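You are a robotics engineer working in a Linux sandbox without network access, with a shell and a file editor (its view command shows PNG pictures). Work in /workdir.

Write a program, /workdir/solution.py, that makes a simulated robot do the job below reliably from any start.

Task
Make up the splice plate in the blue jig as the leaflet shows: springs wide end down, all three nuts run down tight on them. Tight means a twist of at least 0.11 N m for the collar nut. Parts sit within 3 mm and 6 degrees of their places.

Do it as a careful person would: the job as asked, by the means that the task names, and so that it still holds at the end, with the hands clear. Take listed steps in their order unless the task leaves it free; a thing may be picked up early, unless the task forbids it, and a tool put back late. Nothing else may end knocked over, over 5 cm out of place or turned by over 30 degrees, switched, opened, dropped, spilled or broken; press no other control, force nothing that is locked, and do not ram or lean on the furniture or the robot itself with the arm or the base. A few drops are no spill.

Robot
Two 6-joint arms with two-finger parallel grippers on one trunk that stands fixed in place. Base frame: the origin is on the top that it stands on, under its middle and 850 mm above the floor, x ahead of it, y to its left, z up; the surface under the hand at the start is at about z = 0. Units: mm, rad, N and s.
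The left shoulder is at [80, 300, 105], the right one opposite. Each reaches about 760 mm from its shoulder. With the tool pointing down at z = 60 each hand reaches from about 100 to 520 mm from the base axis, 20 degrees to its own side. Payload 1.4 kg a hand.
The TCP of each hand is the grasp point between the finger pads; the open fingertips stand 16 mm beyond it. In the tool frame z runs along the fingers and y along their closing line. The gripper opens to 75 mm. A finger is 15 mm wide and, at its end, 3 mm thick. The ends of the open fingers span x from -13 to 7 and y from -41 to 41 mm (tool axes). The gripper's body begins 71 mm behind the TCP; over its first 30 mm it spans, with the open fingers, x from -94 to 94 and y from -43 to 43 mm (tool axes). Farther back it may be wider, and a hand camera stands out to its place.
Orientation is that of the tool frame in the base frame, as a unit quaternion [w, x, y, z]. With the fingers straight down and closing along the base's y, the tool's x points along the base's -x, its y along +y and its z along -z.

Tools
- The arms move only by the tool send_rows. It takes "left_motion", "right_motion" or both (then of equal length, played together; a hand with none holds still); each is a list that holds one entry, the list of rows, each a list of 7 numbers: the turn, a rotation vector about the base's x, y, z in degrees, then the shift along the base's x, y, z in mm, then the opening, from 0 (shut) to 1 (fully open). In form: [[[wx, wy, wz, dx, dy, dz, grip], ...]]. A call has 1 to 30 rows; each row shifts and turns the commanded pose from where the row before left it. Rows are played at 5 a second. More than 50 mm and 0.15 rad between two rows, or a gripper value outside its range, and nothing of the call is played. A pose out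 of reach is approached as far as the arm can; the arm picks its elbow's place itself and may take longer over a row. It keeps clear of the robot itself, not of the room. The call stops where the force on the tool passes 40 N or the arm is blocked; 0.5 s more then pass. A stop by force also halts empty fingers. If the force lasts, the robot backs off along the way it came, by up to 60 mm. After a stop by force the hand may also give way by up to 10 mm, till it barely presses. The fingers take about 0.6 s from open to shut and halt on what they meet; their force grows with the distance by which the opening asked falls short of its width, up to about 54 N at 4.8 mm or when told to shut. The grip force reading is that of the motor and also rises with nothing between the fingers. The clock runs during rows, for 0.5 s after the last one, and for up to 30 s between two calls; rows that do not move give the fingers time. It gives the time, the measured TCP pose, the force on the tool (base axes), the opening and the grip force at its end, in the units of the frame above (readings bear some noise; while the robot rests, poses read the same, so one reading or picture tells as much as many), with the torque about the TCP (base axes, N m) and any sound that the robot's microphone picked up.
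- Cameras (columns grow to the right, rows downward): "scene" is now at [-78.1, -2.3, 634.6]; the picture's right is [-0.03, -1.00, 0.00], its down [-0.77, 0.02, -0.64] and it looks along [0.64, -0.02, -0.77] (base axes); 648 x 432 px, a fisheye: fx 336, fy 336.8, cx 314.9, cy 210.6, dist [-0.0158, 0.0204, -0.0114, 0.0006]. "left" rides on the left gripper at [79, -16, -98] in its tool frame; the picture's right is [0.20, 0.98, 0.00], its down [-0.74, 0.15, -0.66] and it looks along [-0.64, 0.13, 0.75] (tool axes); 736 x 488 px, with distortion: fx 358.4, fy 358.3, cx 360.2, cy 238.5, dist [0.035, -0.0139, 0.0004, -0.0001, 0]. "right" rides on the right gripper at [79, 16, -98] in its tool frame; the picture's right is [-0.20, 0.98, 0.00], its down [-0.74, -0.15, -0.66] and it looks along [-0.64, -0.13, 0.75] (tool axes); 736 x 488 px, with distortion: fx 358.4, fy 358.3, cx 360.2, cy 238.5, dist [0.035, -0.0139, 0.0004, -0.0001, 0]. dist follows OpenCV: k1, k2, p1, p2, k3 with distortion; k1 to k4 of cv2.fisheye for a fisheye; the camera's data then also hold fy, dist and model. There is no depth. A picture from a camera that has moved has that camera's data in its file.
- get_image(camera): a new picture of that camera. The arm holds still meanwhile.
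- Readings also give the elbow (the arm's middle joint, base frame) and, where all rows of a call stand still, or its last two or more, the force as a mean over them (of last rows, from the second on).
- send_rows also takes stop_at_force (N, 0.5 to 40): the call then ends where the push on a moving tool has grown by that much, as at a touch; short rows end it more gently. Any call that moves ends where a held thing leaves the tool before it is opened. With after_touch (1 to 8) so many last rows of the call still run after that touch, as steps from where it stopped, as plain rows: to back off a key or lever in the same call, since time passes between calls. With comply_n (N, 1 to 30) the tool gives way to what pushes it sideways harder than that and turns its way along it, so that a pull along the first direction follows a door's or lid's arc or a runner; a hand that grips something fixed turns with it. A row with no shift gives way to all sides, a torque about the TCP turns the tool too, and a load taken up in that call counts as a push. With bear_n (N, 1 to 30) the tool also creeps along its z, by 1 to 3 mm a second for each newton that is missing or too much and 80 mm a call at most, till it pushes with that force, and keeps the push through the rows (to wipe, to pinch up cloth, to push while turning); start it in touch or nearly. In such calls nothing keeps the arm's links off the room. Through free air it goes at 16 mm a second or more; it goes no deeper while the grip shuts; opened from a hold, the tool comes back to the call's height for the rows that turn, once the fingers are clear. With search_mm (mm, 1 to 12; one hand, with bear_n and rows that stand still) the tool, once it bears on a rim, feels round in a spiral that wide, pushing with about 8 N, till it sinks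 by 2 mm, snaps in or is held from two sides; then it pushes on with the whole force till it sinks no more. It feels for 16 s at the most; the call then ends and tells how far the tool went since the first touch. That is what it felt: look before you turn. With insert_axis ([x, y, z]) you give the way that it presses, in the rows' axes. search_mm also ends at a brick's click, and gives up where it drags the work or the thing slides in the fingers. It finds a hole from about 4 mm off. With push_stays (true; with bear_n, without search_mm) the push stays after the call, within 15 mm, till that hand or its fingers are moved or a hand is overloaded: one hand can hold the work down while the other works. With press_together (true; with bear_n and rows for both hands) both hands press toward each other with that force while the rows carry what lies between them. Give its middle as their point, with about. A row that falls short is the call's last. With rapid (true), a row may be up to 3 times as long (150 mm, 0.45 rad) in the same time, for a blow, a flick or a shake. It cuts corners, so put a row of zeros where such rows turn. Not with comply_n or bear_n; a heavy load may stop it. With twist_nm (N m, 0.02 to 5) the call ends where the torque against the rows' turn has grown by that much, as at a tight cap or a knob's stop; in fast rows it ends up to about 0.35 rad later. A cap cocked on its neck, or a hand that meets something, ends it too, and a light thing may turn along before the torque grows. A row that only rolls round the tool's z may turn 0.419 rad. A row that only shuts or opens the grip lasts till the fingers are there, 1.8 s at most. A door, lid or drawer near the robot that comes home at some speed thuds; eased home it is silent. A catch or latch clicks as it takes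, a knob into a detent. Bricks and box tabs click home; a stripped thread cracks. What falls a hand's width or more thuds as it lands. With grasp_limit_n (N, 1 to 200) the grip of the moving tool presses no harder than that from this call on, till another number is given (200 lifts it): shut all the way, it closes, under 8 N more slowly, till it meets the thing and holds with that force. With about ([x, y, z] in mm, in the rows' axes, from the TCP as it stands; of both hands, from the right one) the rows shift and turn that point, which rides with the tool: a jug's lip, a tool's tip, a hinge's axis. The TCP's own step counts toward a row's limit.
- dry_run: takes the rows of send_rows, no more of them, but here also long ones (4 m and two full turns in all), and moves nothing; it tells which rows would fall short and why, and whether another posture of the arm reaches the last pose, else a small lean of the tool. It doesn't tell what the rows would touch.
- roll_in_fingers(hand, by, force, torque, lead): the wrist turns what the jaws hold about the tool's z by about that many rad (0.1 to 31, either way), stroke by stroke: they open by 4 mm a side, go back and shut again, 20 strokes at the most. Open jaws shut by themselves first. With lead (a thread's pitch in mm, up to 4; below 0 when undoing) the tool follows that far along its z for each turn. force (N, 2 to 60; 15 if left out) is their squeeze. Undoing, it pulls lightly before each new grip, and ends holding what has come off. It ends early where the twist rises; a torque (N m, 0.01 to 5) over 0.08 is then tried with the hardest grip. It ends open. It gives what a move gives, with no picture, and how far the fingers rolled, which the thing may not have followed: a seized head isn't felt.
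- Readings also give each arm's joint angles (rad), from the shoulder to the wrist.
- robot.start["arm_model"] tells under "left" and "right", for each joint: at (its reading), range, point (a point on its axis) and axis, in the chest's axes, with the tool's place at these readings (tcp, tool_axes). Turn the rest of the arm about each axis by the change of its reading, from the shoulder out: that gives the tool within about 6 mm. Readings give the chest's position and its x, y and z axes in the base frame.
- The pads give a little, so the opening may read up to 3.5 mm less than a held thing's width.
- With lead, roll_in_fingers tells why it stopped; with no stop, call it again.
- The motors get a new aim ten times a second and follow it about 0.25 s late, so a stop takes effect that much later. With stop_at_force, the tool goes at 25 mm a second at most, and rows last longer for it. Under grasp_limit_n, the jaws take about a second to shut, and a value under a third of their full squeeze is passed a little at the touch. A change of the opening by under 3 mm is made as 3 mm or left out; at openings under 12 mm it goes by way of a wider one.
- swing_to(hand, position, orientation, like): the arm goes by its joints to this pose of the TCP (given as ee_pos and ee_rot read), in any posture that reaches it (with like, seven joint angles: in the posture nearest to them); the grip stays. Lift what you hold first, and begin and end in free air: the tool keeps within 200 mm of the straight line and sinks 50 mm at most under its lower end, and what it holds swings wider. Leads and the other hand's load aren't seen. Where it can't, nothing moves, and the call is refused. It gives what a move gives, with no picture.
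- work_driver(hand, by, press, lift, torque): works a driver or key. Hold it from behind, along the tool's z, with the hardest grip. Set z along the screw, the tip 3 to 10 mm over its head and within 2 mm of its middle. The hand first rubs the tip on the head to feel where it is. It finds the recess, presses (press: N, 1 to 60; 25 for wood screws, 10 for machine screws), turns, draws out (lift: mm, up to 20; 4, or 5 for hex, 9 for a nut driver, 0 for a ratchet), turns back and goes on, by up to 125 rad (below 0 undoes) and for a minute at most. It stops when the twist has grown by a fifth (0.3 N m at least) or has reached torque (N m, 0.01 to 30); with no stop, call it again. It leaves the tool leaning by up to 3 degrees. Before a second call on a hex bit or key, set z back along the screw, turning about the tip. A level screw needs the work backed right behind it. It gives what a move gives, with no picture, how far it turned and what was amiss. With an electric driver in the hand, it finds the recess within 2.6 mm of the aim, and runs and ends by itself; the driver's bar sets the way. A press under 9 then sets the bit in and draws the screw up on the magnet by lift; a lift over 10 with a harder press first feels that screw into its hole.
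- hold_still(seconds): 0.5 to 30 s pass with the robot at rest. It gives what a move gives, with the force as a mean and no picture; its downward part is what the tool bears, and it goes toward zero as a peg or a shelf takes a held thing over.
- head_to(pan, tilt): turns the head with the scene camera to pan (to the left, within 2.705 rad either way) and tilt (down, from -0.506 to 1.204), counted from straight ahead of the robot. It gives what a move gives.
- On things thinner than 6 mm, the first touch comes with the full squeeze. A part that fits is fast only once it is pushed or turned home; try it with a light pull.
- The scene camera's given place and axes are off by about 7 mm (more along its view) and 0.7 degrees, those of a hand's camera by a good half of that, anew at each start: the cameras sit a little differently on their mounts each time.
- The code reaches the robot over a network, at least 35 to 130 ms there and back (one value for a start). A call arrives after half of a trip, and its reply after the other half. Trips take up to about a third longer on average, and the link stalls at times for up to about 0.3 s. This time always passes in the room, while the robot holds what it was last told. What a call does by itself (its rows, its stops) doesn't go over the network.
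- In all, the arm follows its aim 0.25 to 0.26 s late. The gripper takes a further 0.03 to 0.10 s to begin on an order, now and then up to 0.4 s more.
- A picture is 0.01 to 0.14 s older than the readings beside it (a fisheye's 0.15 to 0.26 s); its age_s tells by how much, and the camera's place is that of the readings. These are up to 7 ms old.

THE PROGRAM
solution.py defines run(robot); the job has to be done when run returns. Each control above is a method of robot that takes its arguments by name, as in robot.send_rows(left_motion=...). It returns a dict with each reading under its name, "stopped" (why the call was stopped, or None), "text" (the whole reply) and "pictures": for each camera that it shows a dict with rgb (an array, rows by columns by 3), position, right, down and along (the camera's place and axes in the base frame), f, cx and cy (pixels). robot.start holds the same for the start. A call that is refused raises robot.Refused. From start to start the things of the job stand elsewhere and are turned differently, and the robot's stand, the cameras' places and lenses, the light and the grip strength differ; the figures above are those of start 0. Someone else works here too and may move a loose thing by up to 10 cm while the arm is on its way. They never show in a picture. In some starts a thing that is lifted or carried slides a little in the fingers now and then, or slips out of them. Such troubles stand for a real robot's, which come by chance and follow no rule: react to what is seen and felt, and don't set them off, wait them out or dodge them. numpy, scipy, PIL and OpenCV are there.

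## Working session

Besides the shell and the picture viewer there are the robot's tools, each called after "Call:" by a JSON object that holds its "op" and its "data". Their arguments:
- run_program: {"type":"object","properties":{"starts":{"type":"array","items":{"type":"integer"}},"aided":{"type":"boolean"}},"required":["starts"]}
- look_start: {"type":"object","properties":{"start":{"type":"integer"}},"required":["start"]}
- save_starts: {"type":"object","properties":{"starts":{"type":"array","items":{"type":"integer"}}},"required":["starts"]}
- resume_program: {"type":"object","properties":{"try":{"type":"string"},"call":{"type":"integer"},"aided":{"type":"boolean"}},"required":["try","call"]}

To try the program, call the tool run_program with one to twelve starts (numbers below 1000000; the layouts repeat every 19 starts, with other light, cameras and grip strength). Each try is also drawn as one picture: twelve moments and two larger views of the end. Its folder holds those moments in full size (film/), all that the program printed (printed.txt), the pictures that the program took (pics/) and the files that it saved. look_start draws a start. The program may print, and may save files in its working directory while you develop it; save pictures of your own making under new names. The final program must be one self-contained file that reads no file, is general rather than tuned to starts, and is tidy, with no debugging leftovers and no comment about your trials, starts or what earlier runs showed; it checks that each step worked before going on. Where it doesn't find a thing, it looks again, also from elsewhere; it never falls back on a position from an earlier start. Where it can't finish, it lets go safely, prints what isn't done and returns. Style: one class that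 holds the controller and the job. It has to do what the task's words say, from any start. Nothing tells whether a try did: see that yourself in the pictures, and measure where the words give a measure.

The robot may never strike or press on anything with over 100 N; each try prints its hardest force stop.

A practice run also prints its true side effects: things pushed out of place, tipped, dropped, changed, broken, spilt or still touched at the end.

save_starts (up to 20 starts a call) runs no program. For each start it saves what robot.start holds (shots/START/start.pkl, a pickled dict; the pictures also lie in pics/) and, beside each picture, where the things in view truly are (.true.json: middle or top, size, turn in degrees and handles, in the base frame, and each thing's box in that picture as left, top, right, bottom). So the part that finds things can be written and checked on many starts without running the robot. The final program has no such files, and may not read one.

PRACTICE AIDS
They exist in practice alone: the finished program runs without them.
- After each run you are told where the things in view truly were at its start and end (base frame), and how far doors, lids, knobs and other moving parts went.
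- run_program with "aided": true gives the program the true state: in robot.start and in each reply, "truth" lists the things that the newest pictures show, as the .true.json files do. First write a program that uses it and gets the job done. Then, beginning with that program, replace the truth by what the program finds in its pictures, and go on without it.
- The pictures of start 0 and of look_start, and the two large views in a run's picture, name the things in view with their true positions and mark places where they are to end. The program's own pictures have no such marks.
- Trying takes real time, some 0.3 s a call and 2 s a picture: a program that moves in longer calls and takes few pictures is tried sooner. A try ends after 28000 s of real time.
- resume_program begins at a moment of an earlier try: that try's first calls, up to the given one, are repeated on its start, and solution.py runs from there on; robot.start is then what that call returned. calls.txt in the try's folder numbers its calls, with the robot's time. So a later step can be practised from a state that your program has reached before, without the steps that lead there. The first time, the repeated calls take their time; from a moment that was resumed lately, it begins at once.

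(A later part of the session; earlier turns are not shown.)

```bash
cd /workdir; cat dev/devjob.py dev/e7.py dev/build.sh dev/lib.py dev/show.py dev/raw.py dev/tr.py dev/plantest.py; python dev/table.py
```

```text
# ======================================================================= development harness only
import pickle, time, traceback, os, sys
np.set_printoptions(linewidth=200, suppress=True, precision=2)
KINDS = {'bare bolt': BOLT, 'splice plate': PLATE, 'dished washer': WASHER, 'cone spring': SPRING, 'collar nut': NUT}
TNAME = {k.name: n for n, k in KINDS.items()}
JIGS={0:(280,100),1:(280,100),2:(280,0),3:(280,100),4:(230,50),5:(280,500),6:(230,150),7:(280,50),8:(230,100),9:(280,150),10:(280,100),11:(280,150),12:(230,100),13:(230,0),14:(230,200),15:(230,50),16:(280,150),17:(280,100),18:(280,200)}
START = int(os.getcwd().split('start')[-1].split('_')[0]); J = np.array([*JIGS[START % 19], 0.])
class Logged:
    def __init__(s, robot):
        s._r = robot; s.start = robot.start; s.Refused = robot.Refused; s.log = []; s.views = []
        s.tr = robot.start.get('truth'); s.n = 0
    def __getattr__(s, name):
        f = getattr(s._r, name)
        def call(**k):
            try: o = f(**k)
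            except s.Refused as e:
                say('   REFUSED', s.n, name, str(e)[:300])
                if name != 'send_rows': raise
                o = f(**k, rapid=True)
            s.n += 1
            e = {a: b for a, b in o.items() if a != 'pictures'}
            if o.get('truth'): s.tr = o['truth']
            s.log.append((name, s.n, k, e, 0))
            if 'reach' in o['text'] or 'at its end' in o['text']: say('   SHORT', s.n, [l for l in o['text'].split('\n') if 'reach' in l or 'its end' in l][0][:150])
            if o.get('stopped'): say('   STOP', s.n, name, o['stopped'])
            return o
        return call
    def save(s): pickle.dump(s.log, open('log.pkl', 'wb')); pickle.dump(s.views, open('views.pkl', 'wb'))
LOGF = open('dev.txt', 'w')
def say(*a): print(*a, file=LOGF, flush=True)
def brief(job, arm, tag=''):
    r = job.reading; t = job.tool(arm)
    say(f"{job.robot.n:4d} t={r['time_s']:.0f} {tag:14s}", arm.side[0], t[:3, 3].round(1), (-t[:2, 2] * 57.3).round(1), 'yaw %.0f' % bearing(-t[:3, 0]), 'F', r[arm.side + '_wrist_force'], 'w', r[arm.side + '_width'], r[arm.side + '_gripper_force'])
class Pk(pickle.Pickler):
    def persistent_id(s, o): return o.name if any(o is k for k in KINDS.values()) else None
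class Un(pickle.Unpickler):
    def persistent_load(s, n): return KINDS[TNAME[n]]
def checkpoint(job, tag):
    job.reading = job.robot.hold_still(seconds=0.5)
    Pk(open(f'ck_{tag}.pkl', 'wb')).dump({k: v for k, v in job.__dict__.items() if k != 'robot'}); say('CHECKPOINT', tag, job.robot.n); job.robot.save()
def restore(R, path):
    job = Dev.__new__(Dev); job.__dict__.update(Un(open(path, 'rb')).load()); job.robot = R; job.reading = R.start; return job
def note(job): say('    ', [l for l in job.reading['text'].split('\n') if not l.startswith(('left_', 'right_', 'time_s', 'chest', 'head', 'truth'))])
def vs(job, kind, pose):
    c = middle(kind, pose); T = [t for t in job.robot.tr or [] if t['name'] == TNAME[kind.name]]
    o = f"{kind.name} {c.round(1)} lean {lean_of(pose):.1f} yaw {bearing(pose[:3, 0]):.0f}"
    if T:
        t = min(T, key=lambda t: np.linalg.norm(t['centre'] - J - c)); o += f" | true {t['centre'] - J} tilt {t['tilt']} yaw {t['yaw']}"
    return o
def truths(job, near=None):
    return [(t['name'].split()[1], (t['centre'] - J).astype(int).tolist(), t['tilt'], int(t['yaw'])) for t in job.robot.tr or [] if t['name'] in KINDS and (near is None or np.abs(t['centre'] - J - [0, near, 0])[:2].max() < 30)]
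class Dev(SpliceJob):
    def stamp(self): return f"{self.robot.n:4d} t{self.reading['time_s']:.0f}"
    def look(self, arm):
        t1 = self.tool(arm); v = super().look(arm); R = self.robot
        R.views.append(dict(n=R.n, side=arm.side, pose=v.pose, tool=v.tool, opening=v.opening, anchored=v.anchored, truth=R.tr, mount=arm.mount,
                            held=arm.held and (arm.held.kind.name, arm.held.pose), fitted=[(t.kind.name, t.pose) for t in self.fitted],
                            loose=[(t.kind.name, t.pose) for t in self.loose], tag=sys._getframe(1).f_code.co_name, jump=step_between(t1, v.tool)))
        v.n = R.n; v.jump = step_between(t1, v.tool)
        return v
    def calibrate(self, arm): super().calibrate(arm); say(self.stamp(), 'calibrated', arm.side, arm.calibrated)
    def note(self, thing):
        super().note(thing)
        if any(t is thing for t in self.loose): say(self.stamp(), ' note %.2f' % thing.match, vs(self, thing.kind, thing.pose))
    def search(self, *a, **k):
        say(self.stamp(), 'search', self.lost_at, [k.name for k in self.missing(a[0])]); super().search(*a, **k); say(self.stamp(), 'searched; missing', [k.name for k in self.missing(a[0])])
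    def locate(self, view, thing, *a, **k):
        super().locate(view, thing, *a, **k); say(self.stamp(), ' locate %.2f' % thing.match, vs(self, thing.kind, thing.pose))
    def check_load(self, view, *a, **k):
        h = view.arm.held; b = h.pose; super().check_load(view, *a, **k)
        say(self.stamp(), ' load %.2f' % h.match, 'd', step_between(b, h.pose).round(0), vs(self, h.kind, view.tool @ h.pose), 'jump', view.jump[:3].round(1))
    def check_bolt(self, view, place):
        b = self.stack(place)[0]; p = b.pose; super().check_bolt(view, place); say(self.stamp(), ' bolt', p is not b.pose, vs(self, BOLT, b.pose))
    def check_seat(self, view, kind, place):
        o = super().check_seat(view, kind, place); say(self.stamp(), ' seat %.2f' % o.match, o.kind and vs(self, kind, o.pose)); return o
    def check_nut(self, view, nut, place):
        b = nut.pose; super().check_nut(view, nut, place); say(self.stamp(), ' nut dz %.1f dyaw %.0f' % (nut.pose[2, 3] - b[2, 3], wrapped(bearing(nut.pose[:3, 0]) - bearing(b[:3, 0]), 60)), vs(self, NUT, nut.pose))
    def roll(self, arm, start, degrees, *a, **k):
        o = super().roll(arm, start, degrees, *a, **k); r = self.reading
        if degrees < 0: say(self.stamp(), ' roll %.0f' % degrees, o, 'tool', self.tool(arm)[:3, 3].round(1), 'w', r[arm.side + '_width'], 'F', r[arm.side + '_wrist_force'], 'Tz', r[arm.side + '_wrist_torque'][2])
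        return o
    def advance(self, arm, goal, *a, **k):
        n = self.robot.n; o = super().advance(arm, goal, *a, **k); say(self.stamp(), f' adv {self.robot.n - n} short {o:.1f} miss', step_between(goal, self.tool(arm))[:3].round(1), 'F', self.reading[arm.side + '_wrist_force']); return o
    def plan(self, thing, place):
        m = super().plan(thing, place); g = m and m.grip
        say(self.stamp(), ' plan', thing.kind.name, place, g and (g.arm.side, 'lean', g.lean, 'lvl', g.hold.level, 'bite', g.hold.bite, 'open', g.opening, 'direct' if m.direct else 'relay')); return m
    def take(self, thing, grip):
        try: super().take(thing, grip)
        finally: say(self.stamp(), ' width', self.opening(grip.arm))
    def let_go(self, arm):
        o = super().let_go(arm); say(self.stamp(), ' let go', vs(self, o.kind, o.pose)); return o
    def attempt(self, kind, place):
        say(self.stamp(), 'ATTEMPT', kind.name, place, 'cpu %.0f' % time.process_time())
        try: return super().attempt(kind, place)
        except Exception as e: say(self.stamp(), 'TROUBLE', repr(e), [f.name for f in traceback.extract_tb(e.__traceback__)][1:]); raise
    def recover(self):
        try: return super().recover()
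        except Exception as e: say(self.stamp(), 'TROUBLE in recover', repr(e)); raise
    def fit(self, kind, place):
        if any(t.kind is kind and t.place == place for t in self.fitted): return
        checkpoint(self, f'{kind.name}{place:.0f}'); super().fit(kind, place); say(self.stamp(), 'FITTED', kind.name, place, truths(self, place))
def run(robot):
    R = Logged(robot); job = restore(R, RESUME) if RESUME else Dev(R)
    try: main(R, job)
    except Exception as e: say(traceback.format_exc()); print('EXC', repr(e))
    say('END', job.stamp(), 'cpu %.0f' % time.process_time(), truths(job)); R.save()
RESUME = None
def main(R, job):
    job.work(); R.get_image(camera='scene')
#!/bin/bash
# build.sh [experiment file]: concatenates src (+ experiment) into solution.py
cd /workdir
cat src/*.py > /tmp/sol.py
if [ -n "$1" ]; then cat dev/devjob.py "$1" >> /tmp/sol.py; fi
python -c "import ast;ast.parse(open('/tmp/sol.py').read())" && cp /tmp/sol.py solution.py && wc -l solution.py
import glob,pickle,json,sys,os
sys.path.insert(0,'/workdir/dev')
from mont import mont
_src=''.join(open(_f).read() for _f in sorted(glob.glob('/workdir/src/*.py'))); open('/tmp/_src.py','w').write(_src); exec(compile(_src,'/tmp/_src.py','exec'))
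def qm(q): return Rotation.from_quat([q[1],q[2],q[3],q[0]]).as_matrix()
def loadpic(f):
    d=json.load(open(f+'.json')); d['rgb']=cv2.imread(f+'.png')[...,::-1]; return d
def frames(run):
    L=pickle.load(open(run+'/log.pkl','rb')); fs=sorted(glob.glob(run+'/pics/*.png'),key=lambda f:int(os.path.basename(f).split('_')[0])); fs=[f[:-4] for f in fs if '/000_' not in f]
    j=0;out=[];last=None
    for n,t,k,e,dt in L:
        if n=='get_image': out.append((fs[j],k['camera'],last,t)); j+=1
        elif 'left_ee_pos' in e: last=e
    return out
def overlay(view,edges,k=3,box=None,color=(0,0,255),pad=15,size=None):
    im=np.clip(np.exp(view.log)-25,0,255); im=(255*(im/255)**.75).astype(np.uint8)[...,::-1]
    uv=project(view,edges[:,:3]) if len(edges) else np.zeros((0,2))
    if box is None:
        c=(uv.min(0)+uv.max(0))/2; r=(uv.max(0)-uv.min(0)).max()/2+pad; box=[*(c-r),*(c+r)]
    if size: k=size/(box[2]-box[0])
    M=np.array([[k,0,-box[0]*k],[0,k,-box[1]*k]],float)
    o=cv2.warpAffine(np.ascontiguousarray(im),M,(int(round((box[2]-box[0])*k)),int(round((box[3]-box[1])*k))),flags=cv2.INTER_CUBIC)
    for p in uv:
        if abs(p).max()<2000: cv2.circle(o,tuple(((p-box[:2])*k*16).astype(int)),14,color,-1,cv2.LINE_AA,4)
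    return o
np.set_printoptions(linewidth=200,suppress=True,precision=2)
KINDS={'bare bolt':BOLT,'splice plate':PLATE,'dished washer':WASHER,'cone spring':SPRING,'collar nut':NUT}
BYNAME={k.name:k for k in KINDS.values()}
def recs(run):
    V=pickle.load(open(run+'/views.pkl','rb')); fs=sorted([f[:-4] for f in glob.glob(run+'/pics/*.png') if '/000_' not in f],key=lambda f:int(os.path.basename(f).split('_')[0]))
    L=[i for n,i,k,e,dt in pickle.load(open(run+'/log.pkl','rb')) if n=='get_image']; m=dict(zip(L,fs[len(fs)-len(L):]))
    for v in V: v['file']=m[v['n']]
    return V
def loadview(r):
    v=make_view(loadpic(r['file']),r['mount']); SpliceJob.mask_gripper(v,r['opening']); v.pose=r['pose']; v.tool=r['tool']; v.opening=r['opening']; v.rec=r; v.anchored=r['anchored']; return v
JIGS={0:(280,100),1:(280,100),2:(280,0),3:(280,100),4:(230,50),5:(280,500),6:(230,150),7:(280,50),8:(230,100),9:(280,150),10:(280,100),11:(280,150),12:(230,100),13:(230,0),14:(230,200),15:(230,50),16:(280,150),17:(280,100),18:(280,200)}
def jig_of(run): return np.array([*JIGS[int(run.rstrip('/').split('start')[-1])%19],0.])
# show.py run n n ... : pictures of calls n with what the program believed (fixtures cyan, things red)
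from lib import *
import argparse
a=argparse.ArgumentParser(); a.add_argument('run'); a.add_argument('n',nargs='+',type=int); a.add_argument('-z',action='store_true'); a.add_argument('-s',type=float,default=.66); a.add_argument('-c',type=int,default=3); a.add_argument('-p',action='store_true'); a=a.parse_args()
V={r['n']:r for r in recs('/workdir/runs/'+a.run)}; ims=[]
for n in a.n:
    r=V[n]; v=loadview(r)
    E=[board_edges(),jig_edges()]+[part_edges(v,BYNAME[k],p) for k,p in r['fitted']+r.get('loose',[])]
    if r['held']: E.append(part_edges(v,BYNAME[r['held'][0]],r['tool']@r['held'][1]))
    E=np.vstack(E)[:0 if a.p else None]
    if a.z:
        c=project(v,apply(r['tool'],[0,0,30])); im=overlay(v,E,box=[c[0]-120,c[1]-140,c[0]+120,c[1]+100],size=int(736*a.s))
    else: im=overlay(v,E,k=a.s,box=[0,0,736,488])
    cv2.putText(im,str(n),(3,13),0,.45,(0,255,255),1); ims.append(im)
mont(ims,cols=min(a.c,len(ims)))
# raw.py run side n0 n1 : raw calls
import pickle,sys,numpy as np
np.set_printoptions(linewidth=200,suppress=True,precision=1)
run,side,a,b=sys.argv[1],{'l':'left','r':'right'}[sys.argv[2]],int(sys.argv[3]),int(sys.argv[4])
for name,n,k,e,_ in pickle.load(open(f'/workdir/runs/{run}/log.pkl','rb')):
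    if a<=n<=b and side+'_ee_pos' in e:
        m=k.get(side+'_motion'); s=np.sum(m[0],0) if m else None
        print(n,'%.1f'%e['time_s'],'cmd',s[3:6] if m else k,'pos',np.array(e[side+'_ee_pos']),'F',np.array(e[side+'_wrist_force']),'T',e[side+'_wrist_torque'],'w',e[side+'_width'],e['stopped'] or '')
# tr.py run side name n0 n1 : truth of nearest thing of that name to the tool, per call, in read tool frame too
import pickle,sys,numpy as np
from scipy.spatial.transform import Rotation as Ro
np.set_printoptions(linewidth=200,suppress=True,precision=1)
run,side,nm,a,b=sys.argv[1],{'l':'left','r':'right'}[sys.argv[2]],sys.argv[3],int(sys.argv[4]),int(sys.argv[5])
for name,n,k,e,_ in pickle.load(open(f'/workdir/runs/{run}/log.pkl','rb')):
    if a<=n<=b and side+'_ee_pos' in e:
        p=np.array(e[side+'_ee_pos']); q=e[side+'_ee_rot']; R=Ro.from_quat([*q[1:],q[0]]).as_matrix()
        T=[t for t in e.get('truth',[]) if nm in t['name']]; t=min(T,key=lambda t:np.linalg.norm(t['centre']-p)) if T else None
        yaw=np.degrees(np.arctan2(-R[1,0],-R[0,0]))
        print(n,'%.0f'%e['time_s'],p,'yaw %.0f'%yaw,'F',np.array(e[side+'_wrist_force']),'w',e[side+'_width'],t and ('| %s tilt %s yaw %.0f rel %s %.0f'%(np.array(t['centre']).astype(int),t['tilt'],t['yaw'],(t['centre']-p)@R,(t['yaw']-yaw+180)%360-180)),e['stopped'] or '')
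from lib import *
from table import table
import time
def things_of(s):
    J=np.array([*JIGS[s],0]); out=[]
    for t in table(s):
        k=KINDS[t['name']]; c=np.array(t['centre'])-J
        Rm=turn(EZ,t['yaw'])
        if t['tilt']>3: Rm=(turn(EX,t['tilt'])@Rm) if t['tilt']<60 else Rm@turn(EX,t['tilt'])
        out.append(SimpleNamespace(kind=k,pose=pose_of(c-Rm[:,2]*k.height/2,Rm),match=1,failures=0))
    return out
def mkjob(s):
    st=pickle.load(open(f'/workdir/shots/{s}/start.pkl','rb'))
    job=SpliceJob(SimpleNamespace(start=st)); job.stand=pose_of(-np.array([*JIGS[s],0.]))
    for a in job.arms: a.calibrated=not(s==5 and a.side=='right')
    job.loose=things_of(s); return job
if __name__=='__main__':
  for s in map(int,sys.argv[1:]):
    job=mkjob(s); o=''; t0=time.time()
    for kind in (BOLT,PLATE,WASHER,SPRING,NUT):
        T=sorted([t for t in job.loose if t.kind is kind],key=lambda t:-t.pose[1,3]); o+=' | '+kind.name[0].upper()
        for t,place in zip(T,[0] if kind is PLATE else POCKETS):
            o+=' '
            for i in range(5):
                m=job.plan(t,place)
                if m is None: o+='NONE(%d,%d)'%tuple(t.pose[:2,3]); break
                g=m.grip; o+='%s%d'%(g.arm.side[0],g.lean)
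                if m.direct:
                    job.loose=without(job.loose,t); t.pose=pose_of((0,place,kind.seat),turn(EZ,90)); job.fitted.append(t); o+=('[%d %d]'%job.stroke_limits(g.arm,place) if kind is NUT else ''); break
                c,goal=job.best_goal(g.arm,t,inverse(g.pose),m.goals,g.hold.width+11); o+='>(%d,%d t%d)'%(*goal[:2,3],lean_of(goal)+.5)
                if lean_of(goal)<60: goal=pose_of((*goal[:2,3],12),turn(EZ,17))
                t.pose=goal
    print(s,o,'%.0fs'%(time.time()-t0),flush=True)
0 (280, 100)  B:(-56,230)(-74,314)(-70,112) S:(64,-268)(89,-324)(70,-385) N:(35,-195)(140,-320)(-48,-413)
1 (280, 100)  B:(188,452 z6 t90)(177,260)(71,-40) S:(-99,-219)(191,-275)(115,-439 z17 t27) N:(23,-200)(210,-352)(193,-441 z7 t0)
2 (280, 0)  B:(189,313)(225,266)(-58,162) S:(-90,-5)(70,-320)(108,-435 z18 t35) N:(-68,-121)(140,-320)
3 (280, 100)  B:(181,308)(122,443 z26 t0) S:(62,-247)(70,-320)(205,-338) N:(40,-165)(125,-333)(140,-385)
4 (230, 50)  B:(104,443 z26 t0)(222,270)(186,362) S:(70,-255)(70,-320)(146,-412) N:(-80,-135)(140,-320)(202,-396)
5 (280, 500)  B:(161,327)(-56,201)(-57,337) S:(64,-267)(70,-320)(80,-414) N:(-45,-204)(140,-320)(-64,-438 z7 t0)
6 (230, 150)  B:(164,319)(140,242) S:(70,-255)(70,-320)(177,-449 z11 t0) N:(-78,-139)(58,-363)(238,-364)
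7 (280, 50)  B:(155,242)(-85,335)(-80,262) S:(57,-193)(65,-305)(92,-423) N:(-71,-82)(115,-324)(152,-422)
8 (230, 100)  B:(195,400)(156,286)(163,346) S:(70,-255)(171,-318)(199,-390) N:(117,-269)(118,-333)(138,-435 z13 t36)
9 (280, 150)  B:(-73,211)(166,407)(-67,26) S:(70,-255)(77,-342)(90,-392) N:(-94,-219)(140,-320)(231,-406)
10 (280, 100)  B:(60,304)(194,305)(-68,317) S:(199,-253)(82,-335)(54,-401) N:(219,-307)(52,-218)(138,-438 z7 t0)
11 (280, 150)  B:(-69,221)(164,478 z6 t90)(192,285) S:(70,-255)(70,-320)(73,-404) N:(68,-201)(150,-319)(123,-460 z7 t180)
12 (230, 100)  B:(132,365)(172,267)(60,372) S:(55,-278)(217,-328)(71,-414) N:(140,-255)(205,-407)(123,-400)
13 (230, 0)  B:(162,466 z6 t90)(212,279) S:(70,-255)(70,-320)(70,-385) N:(117,-243)(177,-320)(154,-411)
14 (230, 200)  B:(219,289)(-84,282)(-72,118) S:(70,-255)(70,-320)(70,-385) N:(-30,-174)(140,-320)(219,-424)
15 (230, 50)  B:(-64,168)(193,360)(211,274) S:(70,-255)(61,-347)(209,-384) N:(-51,-166)(161,-369)
16 (280, 150)  B:(165,251)(-58,298)(170,349) S:(93,-249)(70,-320)(100,-439 z17 t28) N:(67,-36)(60,-372)(213,-434 z13 t40)
17 (280, 100)  B:(-99,234)(173,412) S:(-66,-196)(69,-338)(70,-385) N:(62,-193)(172,-318)(114,-414)
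18 (280, 200)  B:(144,235)(66,-41)(-88,198) S:(83,-252)(73,-311)(74,-438 z17 t29) N:(34,-173)(127,-331)(219,-460 z7 t180)
{'name': 'splice plate', 'centre': [280.0, 393.0, 27.0], 'size': [250.0, 48.0, 6.0], 'yaw': -90.0, 'tilt': 0, 'foot_top_z': [24.0, 30.0], 'box': [311, -6, 744, 165]}
```

```bash
cd /workdir; cut -c1-200 runs/013_start19/dev.txt | awk 'NR<=45' ; echo ...; grep -n "ATTEMPT nut" runs/013_start19/dev.txt; grep -c . runs/013_start19/dev.txt; grep "seat\|FITTED\|let go" runs/013_start19/dev.txt | cut -c1-220
```

```text
  14 t25 calibrated left True
  22 t42 calibrated right True
  22 t42 search None ['bolt', 'plate', 'washer', 'spring', 'nut']
  25 t49  note 0.78 plate [ -0.7 293.   29.1] lean 0.4 yaw 90 | true [  0. 293.  27.] tilt 0 yaw -90.0
  25 t49  note 0.36 bolt [-73.4 316.7  38. ] lean 0.3 yaw 29 | true [-74. 314.  38.] tilt 0 yaw -150.0
  25 t49  note 0.52 bolt [-54.6 231.2  38. ] lean 0.6 yaw 134 | true [-56. 230.  38.] tilt 0 yaw 135.0
  25 t49  note 0.60 bolt [-68.7 111.9  38.1] lean 0.2 yaw 118 | true [-70. 112.  38.] tilt 0 yaw 118.0
  27 t58  note 0.61 bolt [-74.2 315.2  38. ] lean 0.2 yaw 30 | true [-74. 314.  38.] tilt 0 yaw -150.0
  35 t77  note 0.69 nut [  35.9 -196.6   18.5] lean 0.0 yaw 34 | true [  35. -195.   19.] tilt 0 yaw 154.0
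  38 t86  note 0.75 nut [ -48.2 -413.4   18.5] lean 0.1 yaw 55 | true [ -48. -413.   19.] tilt 0 yaw 175.0
  38 t86  note 0.84 washer [   0.6 -320.    22.5] lean 0.0 yaw 0 | true [   0. -320.   23.] tilt 0 yaw -90.0
  38 t86  note 0.69 spring [  65.2 -267.8   22.8] lean 0.1 yaw -95 | true [  64. -268.   23.] tilt 0 yaw -151.0
  38 t86  note 0.82 washer [   0.8 -254.6   22.5] lean 0.0 yaw 0 | true [   0. -255.   23.] tilt 0 yaw -90.0
  38 t86  note 0.68 spring [  69.8 -385.5   22.8] lean 0.0 yaw -88 | true [  70. -385.   23.] tilt 0 yaw -90.0
  38 t86  note 0.79 washer [   0.3 -385.6   22.5] lean 0.0 yaw 0 | true [   0. -385.   23.] tilt 0 yaw -90.0
  40 t90  note 0.72 nut [ 141.  -320.2   18.3] lean 0.0 yaw 29 | true [ 140. -320.   19.] tilt 0 yaw -90.0
  40 t90  note 0.78 spring [  89.9 -324.4   22.7] lean 0.1 yaw 175 | true [  89. -324.   23.] tilt 0 yaw 128.0
  40 t90 searched; missing []
CHECKPOINT bolt100 41
  41 t92 ATTEMPT bolt 100.0 cpu 21
  41 t92  plan bolt 100.0 ('left', 'lean', 0, 'lvl', 24, 'bite', 8, 'open', 30.5, 'direct')
  44 t97  locate 0.52 bolt [-73.6 315.6  37.6] lean 0.4 yaw 29 | true [-74. 314.  38.] tilt 0 yaw -150.0
  44 t97  plan bolt 100.0 ('left', 'lean', 0, 'lvl', 24, 'bite', 8, 'open', 30.5, 'direct')
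  46 t99  locate 0.50 bolt [-73.7 314.8  37.7] lean 0.2 yaw 29 | true [-74. 314.  38.] tilt 0 yaw -150.0
  53 t105  adv 7 short 0.4 miss [-0.  -0.4  0.4] F [-0.5, -0.2, 1.5]
  55 t109  width 10.6
  57 t114  load 0.46 d [ 1.  0. -1.  0.  0. -0.] bolt [ -3.3 101.6  97.9] lean 0.3 yaw -89 | true [ -4. 100.  97.] tilt 0 yaw 92.0 jump [-0.2  1.2  0.2]
  63 t119  adv 6 short -0.2 miss [ 0.4 -0.2 -0.2] F [0.5, -0.3, 0.5]
  64 t119  load 0.48 d [ 0. -0. -0.  0.  0. -1.] bolt [ 0.5 98.1 68.5] lean 0.1 yaw -89 | true [ 0. 99. 68.] tilt 1 yaw 91.0 jump [ 0.2 -1.7 -0.3]
  71 t125  adv 7 short 0.2 miss [ 0.  -0.6  0.2] F [0.7, 0.5, 0.9]
  75 t128  adv 4 short 2.7 miss [-0.2  0.6  2.9] F [0.8, -3.1, 8.8]
  80 t134  let go bolt [ -0.1 100.1  51.9] lean 0.2 yaw -90 | true [  0. 100.  52.] tilt 0 yaw 89.0
  81 t134  seat 0.63 bolt [  0.2 100.1  52.5] lean 0.4 yaw 90 | true [  0. 100.  52.] tilt 0 yaw 89.0
  81 t134 FITTED bolt 100.0 [('bolt', [0, 100, 52], 0, 89)]
CHECKPOINT bolt0 82
  82 t136 ATTEMPT bolt 0.0 cpu 23
  82 t136  plan bolt 0.0 ('left', 'lean', 0, 'lvl', 24, 'bite', 8, 'open', 30.5, 'direct')
  84 t139  locate 0.66 bolt [-55.6 231.2  39.1] lean 0.2 yaw 134 | true [-56. 230.  38.] tilt 0 yaw 135.0
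  84 t139  plan bolt 0.0 ('left', 'lean', 0, 'lvl', 24, 'bite', 8, 'open', 30.5, 'direct')
  86 t141  locate 0.63 bolt [-55.7 231.2  39.6] lean 0.1 yaw 135 | true [-56. 230.  38.] tilt 0 yaw 135.0
  93 t146  adv 7 short 0.4 miss [ 0.9 -0.4  0.4] F [1.2, 1.1, 1.8]
  95 t149  width 10.6
  97 t153  load 0.54 d [-1. -0. -0.  0.  1. -1.] bolt [-4.2  1.4 95.2] lean 1.4 yaw 90 | true [-4.  2. 95.] tilt 1 yaw 89.0 jump [ 0.4  0.1 -0.4]
 103 t158  adv 6 short -0.6 miss [ 0.4 -0.  -0.6] F [-1.7, 1.0, -0.1]
 104 t158  load 0.57 d [ 0.  0.  0. -0.  1.  1.] bolt [ 0.5 -0.4 68. ] lean 1.0 yaw 89 | true [ 0.  1. 68.] tilt 1 yaw 89.0 jump [ 0.2 -0.3 -0.3]
...
186: 443 t538 ATTEMPT nut 100.0 cpu 35
223: 537 t712 ATTEMPT nut 0.0 cpu 38
234: 563 t746 ATTEMPT nut 0.0 cpu 39
269: 662 t921 ATTEMPT nut -100.0 cpu 42
280: 689 t957 ATTEMPT nut -100.0 cpu 43
314
  80 t134  let go bolt [ -0.1 100.1  51.9] lean 0.2 yaw -90 | true [  0. 100.  52.] tilt 0 yaw 89.0
  81 t134  seat 0.63 bolt [  0.2 100.1  52.5] lean 0.4 yaw 90 | true [  0. 100.  52.] tilt 0 yaw 89.0
  81 t134 FITTED bolt 100.0 [('bolt', [0, 100, 52], 0, 89)]
 120 t173  let go bolt [ 0.1 -0.2 51.9] lean 0.2 yaw 90 | true [ 0.  0. 52.] tilt 0 yaw 90.0
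 121 t173  seat 0.61 bolt [ 0.4  0.2 52.6] lean 0.5 yaw 90 | true [ 0.  0. 52.] tilt 0 yaw 90.0
 121 t173 FITTED bolt 0.0 [('bolt', [0, 0, 52], 0, 90)]
 162 t213  let go bolt [   0.4 -100.1   51.7] lean 0.0 yaw 90 | true [   0. -100.   52.] tilt 0 yaw 88.0
 163 t213  seat 0.54 bolt [  0.4 -99.9  52.6] lean 0.4 yaw 89 | true [   0. -100.   52.] tilt 0 yaw 88.0
 163 t213 FITTED bolt -100.0 [('bolt', [0, -100, 52], 0, 88)]
 201 t260  let go plate [ 0.3  0.4 43.3] lean 0.3 yaw -90 | true [ 0. -1. 40.] tilt 0 yaw 90.0
 202 t260  seat 0.76 plate [ 0.4 -0.2 43.3] lean 0.3 yaw 90 | true [ 0. -1. 40.] tilt 0 yaw 90.0
 202 t260 FITTED plate 0.0 [('plate', [0, -1, 40], 0, 90), ('bolt', [0, 1, 52], 0, 90)]
 239 t304  let go washer [-0.1 99.5 49. ] lean 0.1 yaw 150 | true [-2. 98. 45.] tilt 0 yaw 60.0
 240 t304  seat 0.00 washer [-0.8 98.  45. ] lean 0.0 yaw 90 | true [-2. 98. 45.] tilt 0 yaw 60.0
 240 t304 FITTED washer 100.0 [('washer', [-2, 98, 45], 0, 60), ('bolt', [0, 100, 52], 0, 90)]
 277 t348  let go washer [ 0.4  0.  51. ] lean 0.3 yaw -75 | true [-2.  2. 44.] tilt 0 yaw -165.0
 278 t348  seat 0.65 washer [-1.7  0.3 45. ] lean 0.3 yaw 90 | true [-2.  2. 44.] tilt 0 yaw -165.0
 278 t348 FITTED washer 0.0 [('plate', [0, -2, 40], 0, 90), ('bolt', [0, 1, 52], 0, 90), ('washer', [-2, 2, 44], 0, -165)]
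 315 t388  let go washer [  0.3 -99.9  46.9] lean 0.1 yaw 60 | true [   1. -101.   44.] tilt 0 yaw -30.0
 316 t388  seat 0.50 washer [  -0.9 -102.3   44.9] lean 0.0 yaw 90 | true [   1. -101.   44.] tilt 0 yaw -30.0
 316 t388 FITTED washer -100.0 [('bolt', [0, -100, 52], 0, 88), ('washer', [1, -101, 44], 0, -30)]
 356 t438  let go spring [ -0.1 100.4  58.3] lean 0.2 yaw -90 | true [ -1. 101.  57.] tilt 0 yaw -105.0
 357 t438  seat 0.66 spring [ -2.2 101.2  57.4] lean 0.6 yaw -87 | true [ -1. 101.  57.] tilt 0 yaw -105.0
 357 t438 FITTED spring 100.0 [('washer', [-2, 98, 44], 0, 60), ('spring', [-1, 101, 57], 0, -105), ('bolt', [0, 100, 52], 0, 90)]
 401 t493  let go spring [-0.3  0.2 57.3] lean 0.2 yaw -30 | true [ 0.  1. 57.] tilt 0 yaw -38.0
 402 t493  seat 0.77 spring [ 0.6 -0.8 57.3] lean 0.4 yaw 45 | true [ 0.  1. 57.] tilt 0 yaw -38.0
 402 t493 FITTED spring 0.0 [('plate', [0, -2, 40], 0, 90), ('bolt', [0, 1, 52], 0, 90), ('washer', [-2, 2, 44], 0, -165), ('spring', [0, 1, 57], 0, -38)]
 441 t537  let go spring [ -0.2 -99.6  57.1] lean 0.2 yaw -105 | true [  -2. -102.   57.] tilt 0 yaw -9.0
 442 t537  seat 0.60 spring [  -2.  -102.6   57.6] lean 0.4 yaw -179 | true [  -2. -102.   57.] tilt 0 yaw -9.0
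 442 t537 FITTED spring -100.0 [('bolt', [0, -100, 52], 0, 88), ('washer', [1, -101, 44], 0, -30), ('spring', [-2, -102, 57], 0, -9)]
 536 t711 FITTED nut 100.0 [('washer', [-1, 98, 44], 0, 60), ('spring', [0, 101, 57], 0, -105), ('bolt', [0, 100, 52], 0, 88), ('nut', [0, 100, 74], 0, -144)]
 563 t746  let go nut [ -20.  -180.3   17.9] lean 0.3 yaw 90 | true [ -20. -178.   19.] tilt 0 yaw -30.0
 661 t920 FITTED nut 0.0 [('plate', [0, -3, 40], 0, 90), ('bolt', [0, 0, 52], 0, 88), ('washer', [-1, 1, 44], 0, -165), ('spring', [0, 1, 57], 0, -38), ('nut', [0, 0, 74], 0, 37)]
 689 t957  let go nut [ -65.4 -209.9   19.2] lean 0.2 yaw -150 | true [ -65. -206.   19.] tilt 0 yaw -29.0
 788 t1129 FITTED nut -100.0 [('bolt', [0, -100, 52], 0, 88), ('washer', [1, -101, 44], 0, -31), ('spring', [-1, -102, 57], 0, -11), ('nut', [0, -100, 74], 0, 41)]
```

```bash
cd /workdir; sed -n '72,112p;186,224p' runs/013_start19/dev.txt | cut -c1-190; grep -c REFUSED runs/013_start19/dev.txt
```

```text
 169 t224  locate 0.77 plate [  0.6 291.8  29.9] lean 0.9 yaw 90 | true [  0. 293.  27.] tilt 0 yaw -90.0
 173 t228  adv 4 short 0.3 miss [-0.3 -0.5  0.3] F [0.8, 0.8, 0.7]
 175 t231  width 47.7
 178 t240  load 0.74 d [-0. -0.  0. -0. -0.  0.] plate [ -1.8  -4.9 115. ] lean 0.2 yaw -90 | true [ -2.  -7. 111.] tilt 1 yaw 90.0 jump [ 0.3 -0.3  0.5]
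 183 t244  adv 5 short 0.1 miss [0.6 0.6 0.1] F [-0.6, 1.3, -6.9]
 184 t244  load 0.72 d [-0. -0. -0.  0. -0. -0.] plate [ 0.5  0.6 88. ] lean 0.2 yaw -90 | true [ 0. -2. 84.] tilt 1 yaw 90.0 jump [-0.1  0.  -0.2]
 190 t249  adv 6 short 0.3 miss [-0.9 -0.6  0.3] F [0.0, 0.3, -2.5]
 198 t255  adv 8 short 5.1 miss [0.3 0.3 5.3] F [-1.6, 0.7, 2.3]
 201 t260  let go plate [ 0.3  0.4 43.3] lean 0.3 yaw -90 | true [ 0. -1. 40.] tilt 0 yaw 90.0
 202 t260  seat 0.76 plate [ 0.4 -0.2 43.3] lean 0.3 yaw 90 | true [ 0. -1. 40.] tilt 0 yaw 90.0
 202 t260 FITTED plate 0.0 [('plate', [0, -1, 40], 0, 90), ('bolt', [0, 1, 52], 0, 90)]
CHECKPOINT washer100 203
 203 t261 ATTEMPT washer 100.0 cpu 28
 203 t261  plan washer 100.0 ('left', 'lean', -10, 'lvl', 1.5, 'bite', 4, 'open', 55, 'direct')
 205 t266  locate 0.87 washer [  -0.9 -255.2   22. ] lean 0.1 yaw 0 | true [   0. -255.   23.] tilt 0 yaw -90.0
 205 t266  plan washer 100.0 ('left', 'lean', -10, 'lvl', 1.5, 'bite', 4, 'open', 55, 'direct')
 207 t268  locate 0.77 washer [  -1.7 -256.5   21. ] lean 0.1 yaw 0 | true [   0. -255.   23.] tilt 0 yaw -90.0
 210 t271  adv 3 short 0.3 miss [-0.9 -0.2  0.1] F [0.9, -4.5, 0.9]
 212 t276  width 35.1
 215 t283  load 0.70 d [-1.  0. -0. -0.  2. -0.] washer [  6.9 100.6 112.9] lean 1.5 yaw 149 | true [  6. 101. 112.] tilt 1 yaw 59.0 jump [ 1.4 -0.9  1.2]
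 215 t283  bolt False bolt [  0.2 100.1  52.5] lean 0.4 yaw 90 | true [  0. 100.  52.] tilt 0 yaw 89.0
 220 t287  adv 5 short 0.6 miss [ 0.3 -0.7  0.6] F [2.7, -0.7, 1.1]
 221 t287  load 0.65 d [-0.  0.  0.  0.  1.  0.] washer [  0.2 100.2  86.5] lean 0.2 yaw 150 | true [  0. 100.  86.] tilt 3 yaw 60.0 jump [-0.3  0.9 -0.1]
 228 t293  adv 7 short -0.4 miss [-0.8 -0.6 -0.4] F [1.5, -0.4, 1.9]
 235 t299  adv 7 short 5.2 miss [0.4 0.5 5.4] F [0.3, -0.9, 6.5]
 239 t304  let go washer [-0.1 99.5 49. ] lean 0.1 yaw 150 | true [-2. 98. 45.] tilt 0 yaw 60.0
 240 t304  seat 0.00 washer [-0.8 98.  45. ] lean 0.0 yaw 90 | true [-2. 98. 45.] tilt 0 yaw 60.0
 240 t304 FITTED washer 100.0 [('washer', [-2, 98, 45], 0, 60), ('bolt', [0, 100, 52], 0, 90)]
CHECKPOINT washer0 241
 241 t306 ATTEMPT washer 0.0 cpu 29
 241 t306  plan washer 0.0 ('right', 'lean', -5, 'lvl', 1.5, 'bite', 4, 'open', 55, 'direct')
 244 t314  locate 0.78 washer [   0.3 -320.7   21.3] lean 0.1 yaw -0 | true [   0. -320.   23.] tilt 0 yaw -90.0
 244 t314  plan washer 0.0 ('right', 'lean', -5, 'lvl', 1.5, 'bite', 4, 'open', 55, 'direct')
 246 t316  locate 0.68 washer [   0.8 -320.8   21.8] lean 0.0 yaw -0 | true [   0. -320.   23.] tilt 0 yaw -90.0
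 251 t320  adv 5 short -0.4 miss [ 0.6  0.1 -0.5] F [-0.6, 0.7, 1.8]
 253 t324  width 35.1
 255 t328  load 0.51 d [-1.  0. -0.  0. -0.  0.] washer [ -0.   -6.4 115. ] lean 8.5 yaw -74 | true [ -1.  -6. 113.] tilt 8 yaw -165.0 jump [ 1.5 -1.1  0.8]
 255 t328  bolt True bolt [ 0.7  0.6 52. ] lean 0.0 yaw 90 | true [ 0.  1. 52.] tilt 0 yaw 90.0
 261 t333  adv 6 short -1.2 miss [-0.6 -1.  -1.2] F [-3.5, -6.0, -0.7]
 262 t333  load 0.52 d [ 0. -0. -0.  0.  0.  0.] washer [ 1.  -0.4 86.1] lean 0.5 yaw -75 | true [ 0.  0. 85.] tilt 1 yaw -165.0 jump [ 1.1 -0.1  0.5]
 266 t337  adv 4 short 0.3 miss [0.  0.1 0.3] F [4.5, 4.4, 1.1]
 443 t538 ATTEMPT nut 100.0 cpu 35
 443 t538  plan nut 100.0 ('right', 'lean', 0, 'lvl', 8.5, 'bite', 3.5, 'open', 38, 'relay')
 445 t541  locate 0.80 nut [  34.6 -195.8   18.6] lean 0.2 yaw 32 | true [  35. -195.   19.] tilt 0 yaw 154.0
 445 t541  plan nut 100.0 ('left', 'lean', 0, 'lvl', 8.5, 'bite', 3.5, 'open', 38, 'direct')
 449 t554  locate 0.76 nut [  34.  -195.8   18.5] lean 0.3 yaw 34 | true [  35. -195.   19.] tilt 0 yaw 154.0
 449 t554  plan nut 100.0 ('left', 'lean', 0, 'lvl', 8.5, 'bite', 3.5, 'open', 38, 'direct')
 451 t556  locate 0.81 nut [  35.1 -195.1   18.9] lean 0.3 yaw 35 | true [  35. -195.   19.] tilt 0 yaw 154.0
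 454 t559  adv 3 short 0.1 miss [ 0.1 -0.7  0.1] F [3.0, -5.3, 1.3]
 456 t563  width 19.7
 459 t570  load 0.54 d [-0. -0. -0. -0. -1.  0.] nut [ -1.9 103.5 115.6] lean 1.0 yaw -150 | true [ -2. 103. 113.] tilt 1 yaw -31.0 jump [-0.7  0.4  0.3]
 459 t570  bolt True bolt [  0.4 100.8  52. ] lean 0.0 yaw 90 | true [  0. 100.  52.] tilt 0 yaw 90.0
 464 t574  adv 5 short -0.1 miss [ 0.  -0.3 -0.1] F [-0.7, 1.2, 1.2]
 465 t574  load 0.47 d [ 0. -0. -0.  0.  0. -0.] nut [  1.4 101.6  92.1] lean 0.1 yaw -150 | true [  1. 101.  89.] tilt 1 yaw -31.0 jump [1.  1.3 0.4]
 468 t577  adv 3 short 7.6 miss [-0.4 -0.1  7.6] F [2.1, 0.7, 7.3]
 469 t580  roll -178 True tool [  2.3 102.  101.3] w 19.8 F [-0.3, -0.6, 9.5] Tz 0.07
 472 t586  nut dz -2.1 dyaw 0 nut [ -0.1 100.6  83.1] lean 0.1 yaw 34 | true [  0. 100.  83.] tilt 0 yaw 153.0
 477 t595  roll -243 True tool [  0.4 102.   98.1] w 20.1 F [0.7, -0.4, 2.7] Tz 0.04
 480 t601  nut dz 2.0 dyaw -1 nut [  0.3 100.1  84. ] lean 0.3 yaw 32 | true [  0. 100.  82.] tilt 0 yaw -89.0
 485 t611  roll -240 True tool [  0.3 100.9  99.2] w 20.1 F [1.2, -1.7, 3.4] Tz 0.08
 488 t617  nut dz -0.8 dyaw 0 nut [ -0. 100.  82.] lean 0.3 yaw 33 | true [  0. 100.  80.] tilt 0 yaw 32.0
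 491 t624  roll -241 True tool [  0.9 101.4  97.4] w 20.1 F [2.1, -1.0, 4.5] Tz 0.05
 494 t630  nut dz -1.9 dyaw 3 nut [ -0.5 100.6  79. ] lean 0.1 yaw 36 | true [  0. 100.  79.] tilt 0 yaw 153.0
 497 t638  roll -244 True tool [ -0.6 100.6  94.7] w 20.1 F [3.0, -1.8, 1.5] Tz 0.08
 500 t643  nut dz 2.3 dyaw -3 nut [-0.  99.4 80.1] lean 0.2 yaw 30 | true [  0. 100.  78.] tilt 0 yaw -90.0
 505 t652  roll -239 True tool [  0.9 101.2  96.1] w 20.1 F [1.9, -0.6, 3.8] Tz 0.04
 508 t658  nut dz 1.4 dyaw 0 nut [ 0.2 98.6 80.4] lean 0.1 yaw 33 | true [  0. 100.  77.] tilt 0 yaw 32.0
 511 t665  roll -241 True tool [  1. 100.  96.] w 20.0 F [3.1, -0.3, 0.5] Tz 0.06
 514 t671  nut dz -1.6 dyaw 3 nut [ 0.  99.7 77.6] lean 0.2 yaw 36 | true [  0. 100.  76.] tilt 0 yaw 152.0
 517 t678  roll -244 True tool [  0.9 100.4  93.4] w 20.1 F [1.5, -0.8, 0.8] Tz 0.09
 520 t683  nut dz -0.8 dyaw -4 nut [-0.1 99.9 75.6] lean 0.1 yaw 29 | true [  0. 100.  75.] tilt 0 yaw -90.0
   STOP 525 send_rows stopped in row 12 (left hand): the torque grew by the amount asked; the commanded pose is now the measured one
 525 t693  roll -238 False tool [-0.5 99.1 91.2] w 19.4 F [-1.5, 1.3, 0.4] Tz -0.02
 528 t697  nut dz 2.3 dyaw -16 nut [ 0.5 99.7 77.2] lean 0.2 yaw 40 | true [  0. 100.  74.] tilt 0 yaw -140.0
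   STOP 533 send_rows stopped in row 12 (left hand): the torque grew by the amount asked; the commanded pose is now the measured one
 533 t706  roll -60 False tool [  2.5 100.9  92.5] w 17.3 F [2.6, -0.3, 3.1] Tz -0.18
 536 t711 FITTED nut 100.0 [('washer', [-1, 98, 44], 0, 60), ('spring', [0, 101, 57], 0, -105), ('bolt', [0, 100, 52], 0, 88), ('nut', [0, 100, 74], 0, -144)]
CHECKPOINT nut0 537
 537 t712 ATTEMPT nut 0.0 cpu 38
 537 t712  plan nut 0.0 ('right', 'lean', 0, 'lvl', 8.5, 'bite', 3.5, 'open', 38, 'relay')
0
```

```bash
cd /workdir; python dev/raw.py 013_start19 l 522 536 | cut -c1-200; python dev/tr.py 013_start19 l nut 522 536 | cut -c1-200; grep -n "roll\|STOP\|nut dz" runs/013_start19/dev.txt | sed -n '22,200p' | grep -v "roll.*True" | cut -c1-160 | tail -32
```

```text
522 685.6 cmd [ 0.5 -0.4 -0.2] pos [279.2 195.8  91.8] F [-3.1  0.4 -1.4] T [0.01, -0.01, 0.04] w 36.1 
523 686.6 cmd [0.9 0.4 0.1] pos [279.6 196.   91.5] F [-3.1 -0.6 -1.4] T [0.04, 0.01, 0.07] w 36.1 
524 689.0 cmd [0. 0. 0.] pos [280.7 195.6  92.4] F [ 0.4  0.3 -0.5] T [-0.05, 0.01, -0.02] w 20.1 
525 693.1 cmd [-2.4  0.7 -2.7] pos [276.5 196.   89.2] F [-1.5  1.3  0.4] T [0.01, 0.01, -0.02] w 19.4 stopped in row 12 (left hand): the torque grew by the amount asked; the commanded pose is now the
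526 694.5 cmd [0. 0. 0.] pos [277.  195.4  88.7] F [-2.5  2.  -0.7] T [0.02, -0.07, -0.04] w 36.2 
527 696.9 cmd [ 3.1 -0.6  1.8] pos [279.8 194.7  90.8] F [ 3.3 -0.6  0.1] T [-0.01, -0.05, -0.06] w 36.2 
529 698.8 cmd [-0.9  0.8  1.4] pos [279.  195.2  92.7] F [-3.9  0.6 -1. ] T [-0.01, -0.06, 0.01] w 36.2 
530 699.8 cmd [-0.   0.2 -0.3] pos [278.5 194.9  92.8] F [-1.3  1.7 -2.1] T [0.0, -0.03, 0.06] w 36.2 
531 700.8 cmd [ 0.2  0.3 -0.3] pos [277.  196.8  91.5] F [ 1.9 -1.2  0.1] T [0.02, 0.06, 0.03] w 36.2 
532 702.6 cmd [0. 0. 0.] pos [277.1 195.2  91.8] F [ 2.2 -0.6  0.9] T [0.01, 0.09, 0.03] w 19.7 
533 706.2 cmd [-1.9  0.3 -1.4] pos [279.9 196.8  90.8] F [ 2.6 -0.3  3.1] T [-0.08, 0.01, -0.18] w 17.3 stopped in row 12 (left hand): the torque grew by the amount asked; the commanded pose is now th
534 707.6 cmd [0. 0. 0.] pos [280.3 196.1  90.7] F [-2.6  1.4 -0.3] T [-0.03, -0.04, -0.02] w 31.2 
535 709.2 cmd [-0.3 -0.1 25. ] pos [280.6 195.9 114.1] F [ 1.3  0.  -2.6] T [0.03, -0.07, -0.05] w 31.2 
536 710.6 cmd [-0.3 -0.2 30. ] pos [279.8 196.6 144.7] F [-0.2  0.6 -1.7] T [0.08, -0.05, -0.07] w 31.2 
522 686 [279.2 195.8  91.8] yaw 91 F [-3.1  0.4 -1.4] w 36.1 | [280 200  75] tilt 0 yaw -90 rel [-4.7 -0.6 16.7] 179 
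523 687 [279.6 196.   91.5] yaw 91 F [-3.1 -0.6 -1.4] w 36.1 | [280 200  75] tilt 0 yaw -90 rel [-4.5 -0.3 16.4] 179 
524 689 [280.7 195.6  92.4] yaw 91 F [ 0.4  0.3 -0.5] w 20.1 | [280 200  75] tilt 0 yaw -90 rel [-5.   1.  17.2] 179 
525 693 [276.5 196.   89.2] yaw -63 F [-1.5  1.3  0.4] w 19.4 | [279 200  74] tilt 1 yaw -140 rel [ 2.9  3.9 15.1] -77 stopped in row 12 (left hand): the torque grew by the amount asked; the commanded
526 694 [277.  195.4  88.7] yaw -60 F [-2.5  2.  -0.7] w 36.2 | [280 200  74] tilt 0 yaw -140 rel [ 3.   4.7 14.7] -80 
527 697 [279.8 194.7  90.8] yaw 59 F [ 3.3 -0.6  0.1] w 36.2 | [280 200  74] tilt 0 yaw -140 rel [-4.9  3.  16.7] 161 
529 699 [279.  195.2  92.7] yaw 44 F [-3.9  0.6 -1. ] w 36.2 | [280 200  74] tilt 0 yaw -140 rel [-4.1  3.5 18.6] 176 
530 700 [278.5 194.9  92.8] yaw 42 F [-1.3  1.7 -2.1] w 36.2 | [280 200  74] tilt 0 yaw -140 rel [-4.6  3.4 18.7] 178 
531 701 [277.  196.8  91.5] yaw 42 F [ 1.9 -1.2  0.1] w 36.2 | [280 200  74] tilt 0 yaw -140 rel [-4.5  1.  17.4] 178 
532 703 [277.1 195.2  91.8] yaw 42 F [ 2.2 -0.6  0.9] w 19.7 | [279 200  74] tilt 1 yaw -140 rel [-4.8  3.  17.7] 178 
533 706 [279.9 196.8  90.8] yaw 7 F [ 2.6 -0.3  3.1] w 17.3 | [280 200  74] tilt 0 yaw -144 rel [ 0.   3.7 16.7] -151 stopped in row 12 (left hand): the torque grew by the amount asked; the commanded 
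534 708 [280.3 196.1  90.7] yaw 9 F [-2.6  1.4 -0.3] w 31.2 | [280 200  74] tilt 0 yaw -144 rel [ 0.2  4.4 16.6] -153 
535 709 [280.6 195.9 114.1] yaw 9 F [ 1.3  0.  -2.6] w 31.2 | [280 200  74] tilt 0 yaw -144 rel [ 1.   5.2 40. ] -153 
536 711 [279.8 196.6 144.7] yaw 9 F [-0.2  0.6 -1.7] w 31.2 | [280 200  74] tilt 0 yaw -144 rel [ 1.5  5.5 70.6] -153 
247: 600 t802  nut dz -1.2 dyaw 15 nut [ 0.7  1.4 83.3] lean 0.2 yaw 34 | true [ 0.  0. 83.] tilt 0 yaw -26.0
249: 608 t818  nut dz 2.7 dyaw 13 nut [ 0.9  1.1 84.8] lean 0.4 yaw 46 | true [ 0.  0. 82.] tilt 0 yaw 106.0
251: 616 t833  nut dz -1.6 dyaw -0 nut [ 0.7  0.6 82.2] lean 0.1 yaw 16 | true [ 0.  0. 81.] tilt 0 yaw -104.0
253: 622 t846  nut dz -0.7 dyaw 1 nut [ 0.5  0.1 80.3] lean 0.2 yaw 18 | true [ 0.  0. 79.] tilt 0 yaw 18.0
255: 628 t859  nut dz 1.2 dyaw 3 nut [ 0.5 -0.7 80.3] lean 0.1 yaw 20 | true [ 0.  0. 78.] tilt 0 yaw 139.0
257: 636 t874  nut dz -1.1 dyaw 1 nut [ 0.5 -0.1 78. ] lean 0.2 yaw 20 | true [ 0.  0. 77.] tilt 0 yaw -100.0
259: 642 t887  nut dz 1.3 dyaw 3 nut [ 0.4 -1.3 78.1] lean 0.1 yaw 23 | true [ 0.  0. 76.] tilt 0 yaw 23.0
261: 648 t900  nut dz -1.2 dyaw 6 nut [ 0.5 -0.5 75.8] lean 0.1 yaw 28 | true [ 0.  0. 75.] tilt 0 yaw 148.0
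262:   STOP 651 send_rows stopped in row 11 (left hand): the torque grew by the amount asked; the commanded pose is now the measured one
263: 651 t906  roll -242 False tool [ 0.5 -1.4 92. ] w 18.5 F [-1.8, 3.2, 0.1] Tz 0.02
264: 654 t910  nut dz 0.7 dyaw 23 nut [ 0.1 -1.5 75.8] lean 0.0 yaw 39 | true [ 0.  0. 74.] tilt 0 yaw 39.0
265:   STOP 658 send_rows stopped in row 5 (left hand): the torque grew by the amount asked; the commanded pose is now the measured one
266: 658 t915  roll -60 False tool [-0.8 -2.6 91.7] w 17.4 F [3.9, -1.7, 3.5] Tz -0.27
293: 725 t1010  nut dz 0.8 dyaw -27 nut [   1.  -100.4   84.5] lean 0.1 yaw 40 | true [   1. -100.   83.] tilt 0 yaw -20.0
295: 733 t1025  nut dz 0.3 dyaw 1 nut [   1.  -101.1   83.7] lean 0.1 yaw 8 | true [   0. -100.   82.] tilt 0 yaw 127.0
297: 740 t1038  nut dz 0.6 dyaw 3 nut [   0.5 -102.    83.2] lean 0.1 yaw 14 | true [   0. -100.   81.] tilt 0 yaw -105.0
299: 746 t1050  nut dz -0.4 dyaw 20 nut [  -0.7 -100.6   81.7] lean 0.2 yaw 38 | true [   0. -100.   80.] tilt 0 yaw 38.0
301: 754 t1065  nut dz -1.1 dyaw 3 nut [   0.7 -100.8   79.5] lean 0.1 yaw 10 | true [   0. -100.   79.] tilt 0 yaw -171.0
303: 760 t1078  nut dz -1.1 dyaw 8 nut [   0.7 -100.2   77.3] lean 0.1 yaw 21 | true [   0. -100.   77.] tilt 0 yaw -40.0
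305: 768 t1092  nut dz 2.7 dyaw 12 nut [  -0.7 -100.7   78.8] lean 0.3 yaw 38 | true [   0. -100.   76.] tilt 0 yaw 98.0
307: 775 t1106  nut dz -1.1 dyaw 5 nut [   0.6 -101.3   76.7] lean 0.2 yaw 12 | true [   0. -100.   75.] tilt 0 yaw -107.0
308:   STOP 779 send_rows stopped in row 16 (left hand): the torque grew by the amount asked; the commanded pose is now the measured one
309: 779 t1115  roll -238 False tool [  -0.6 -100.2   93.1] w 17.6 F [-2.7, 2.5, -1.4] Tz -0.07
310: 782 t1119  nut dz 1.5 dyaw 22 nut [  -1.2 -100.9   77.1] lean 0.2 yaw 40 | true [   0. -100.   74.] tilt 0 yaw 40.0
311:   STOP 785 send_rows stopped in row 3 (left hand): the torque grew by the amount asked; the commanded pose is now the measured one
312: 785 t1124  roll -60 False tool [  -1.1 -100.4   93.3] w 19.7 F [3.6, -3.9, 3.0] Tz -0.24
```

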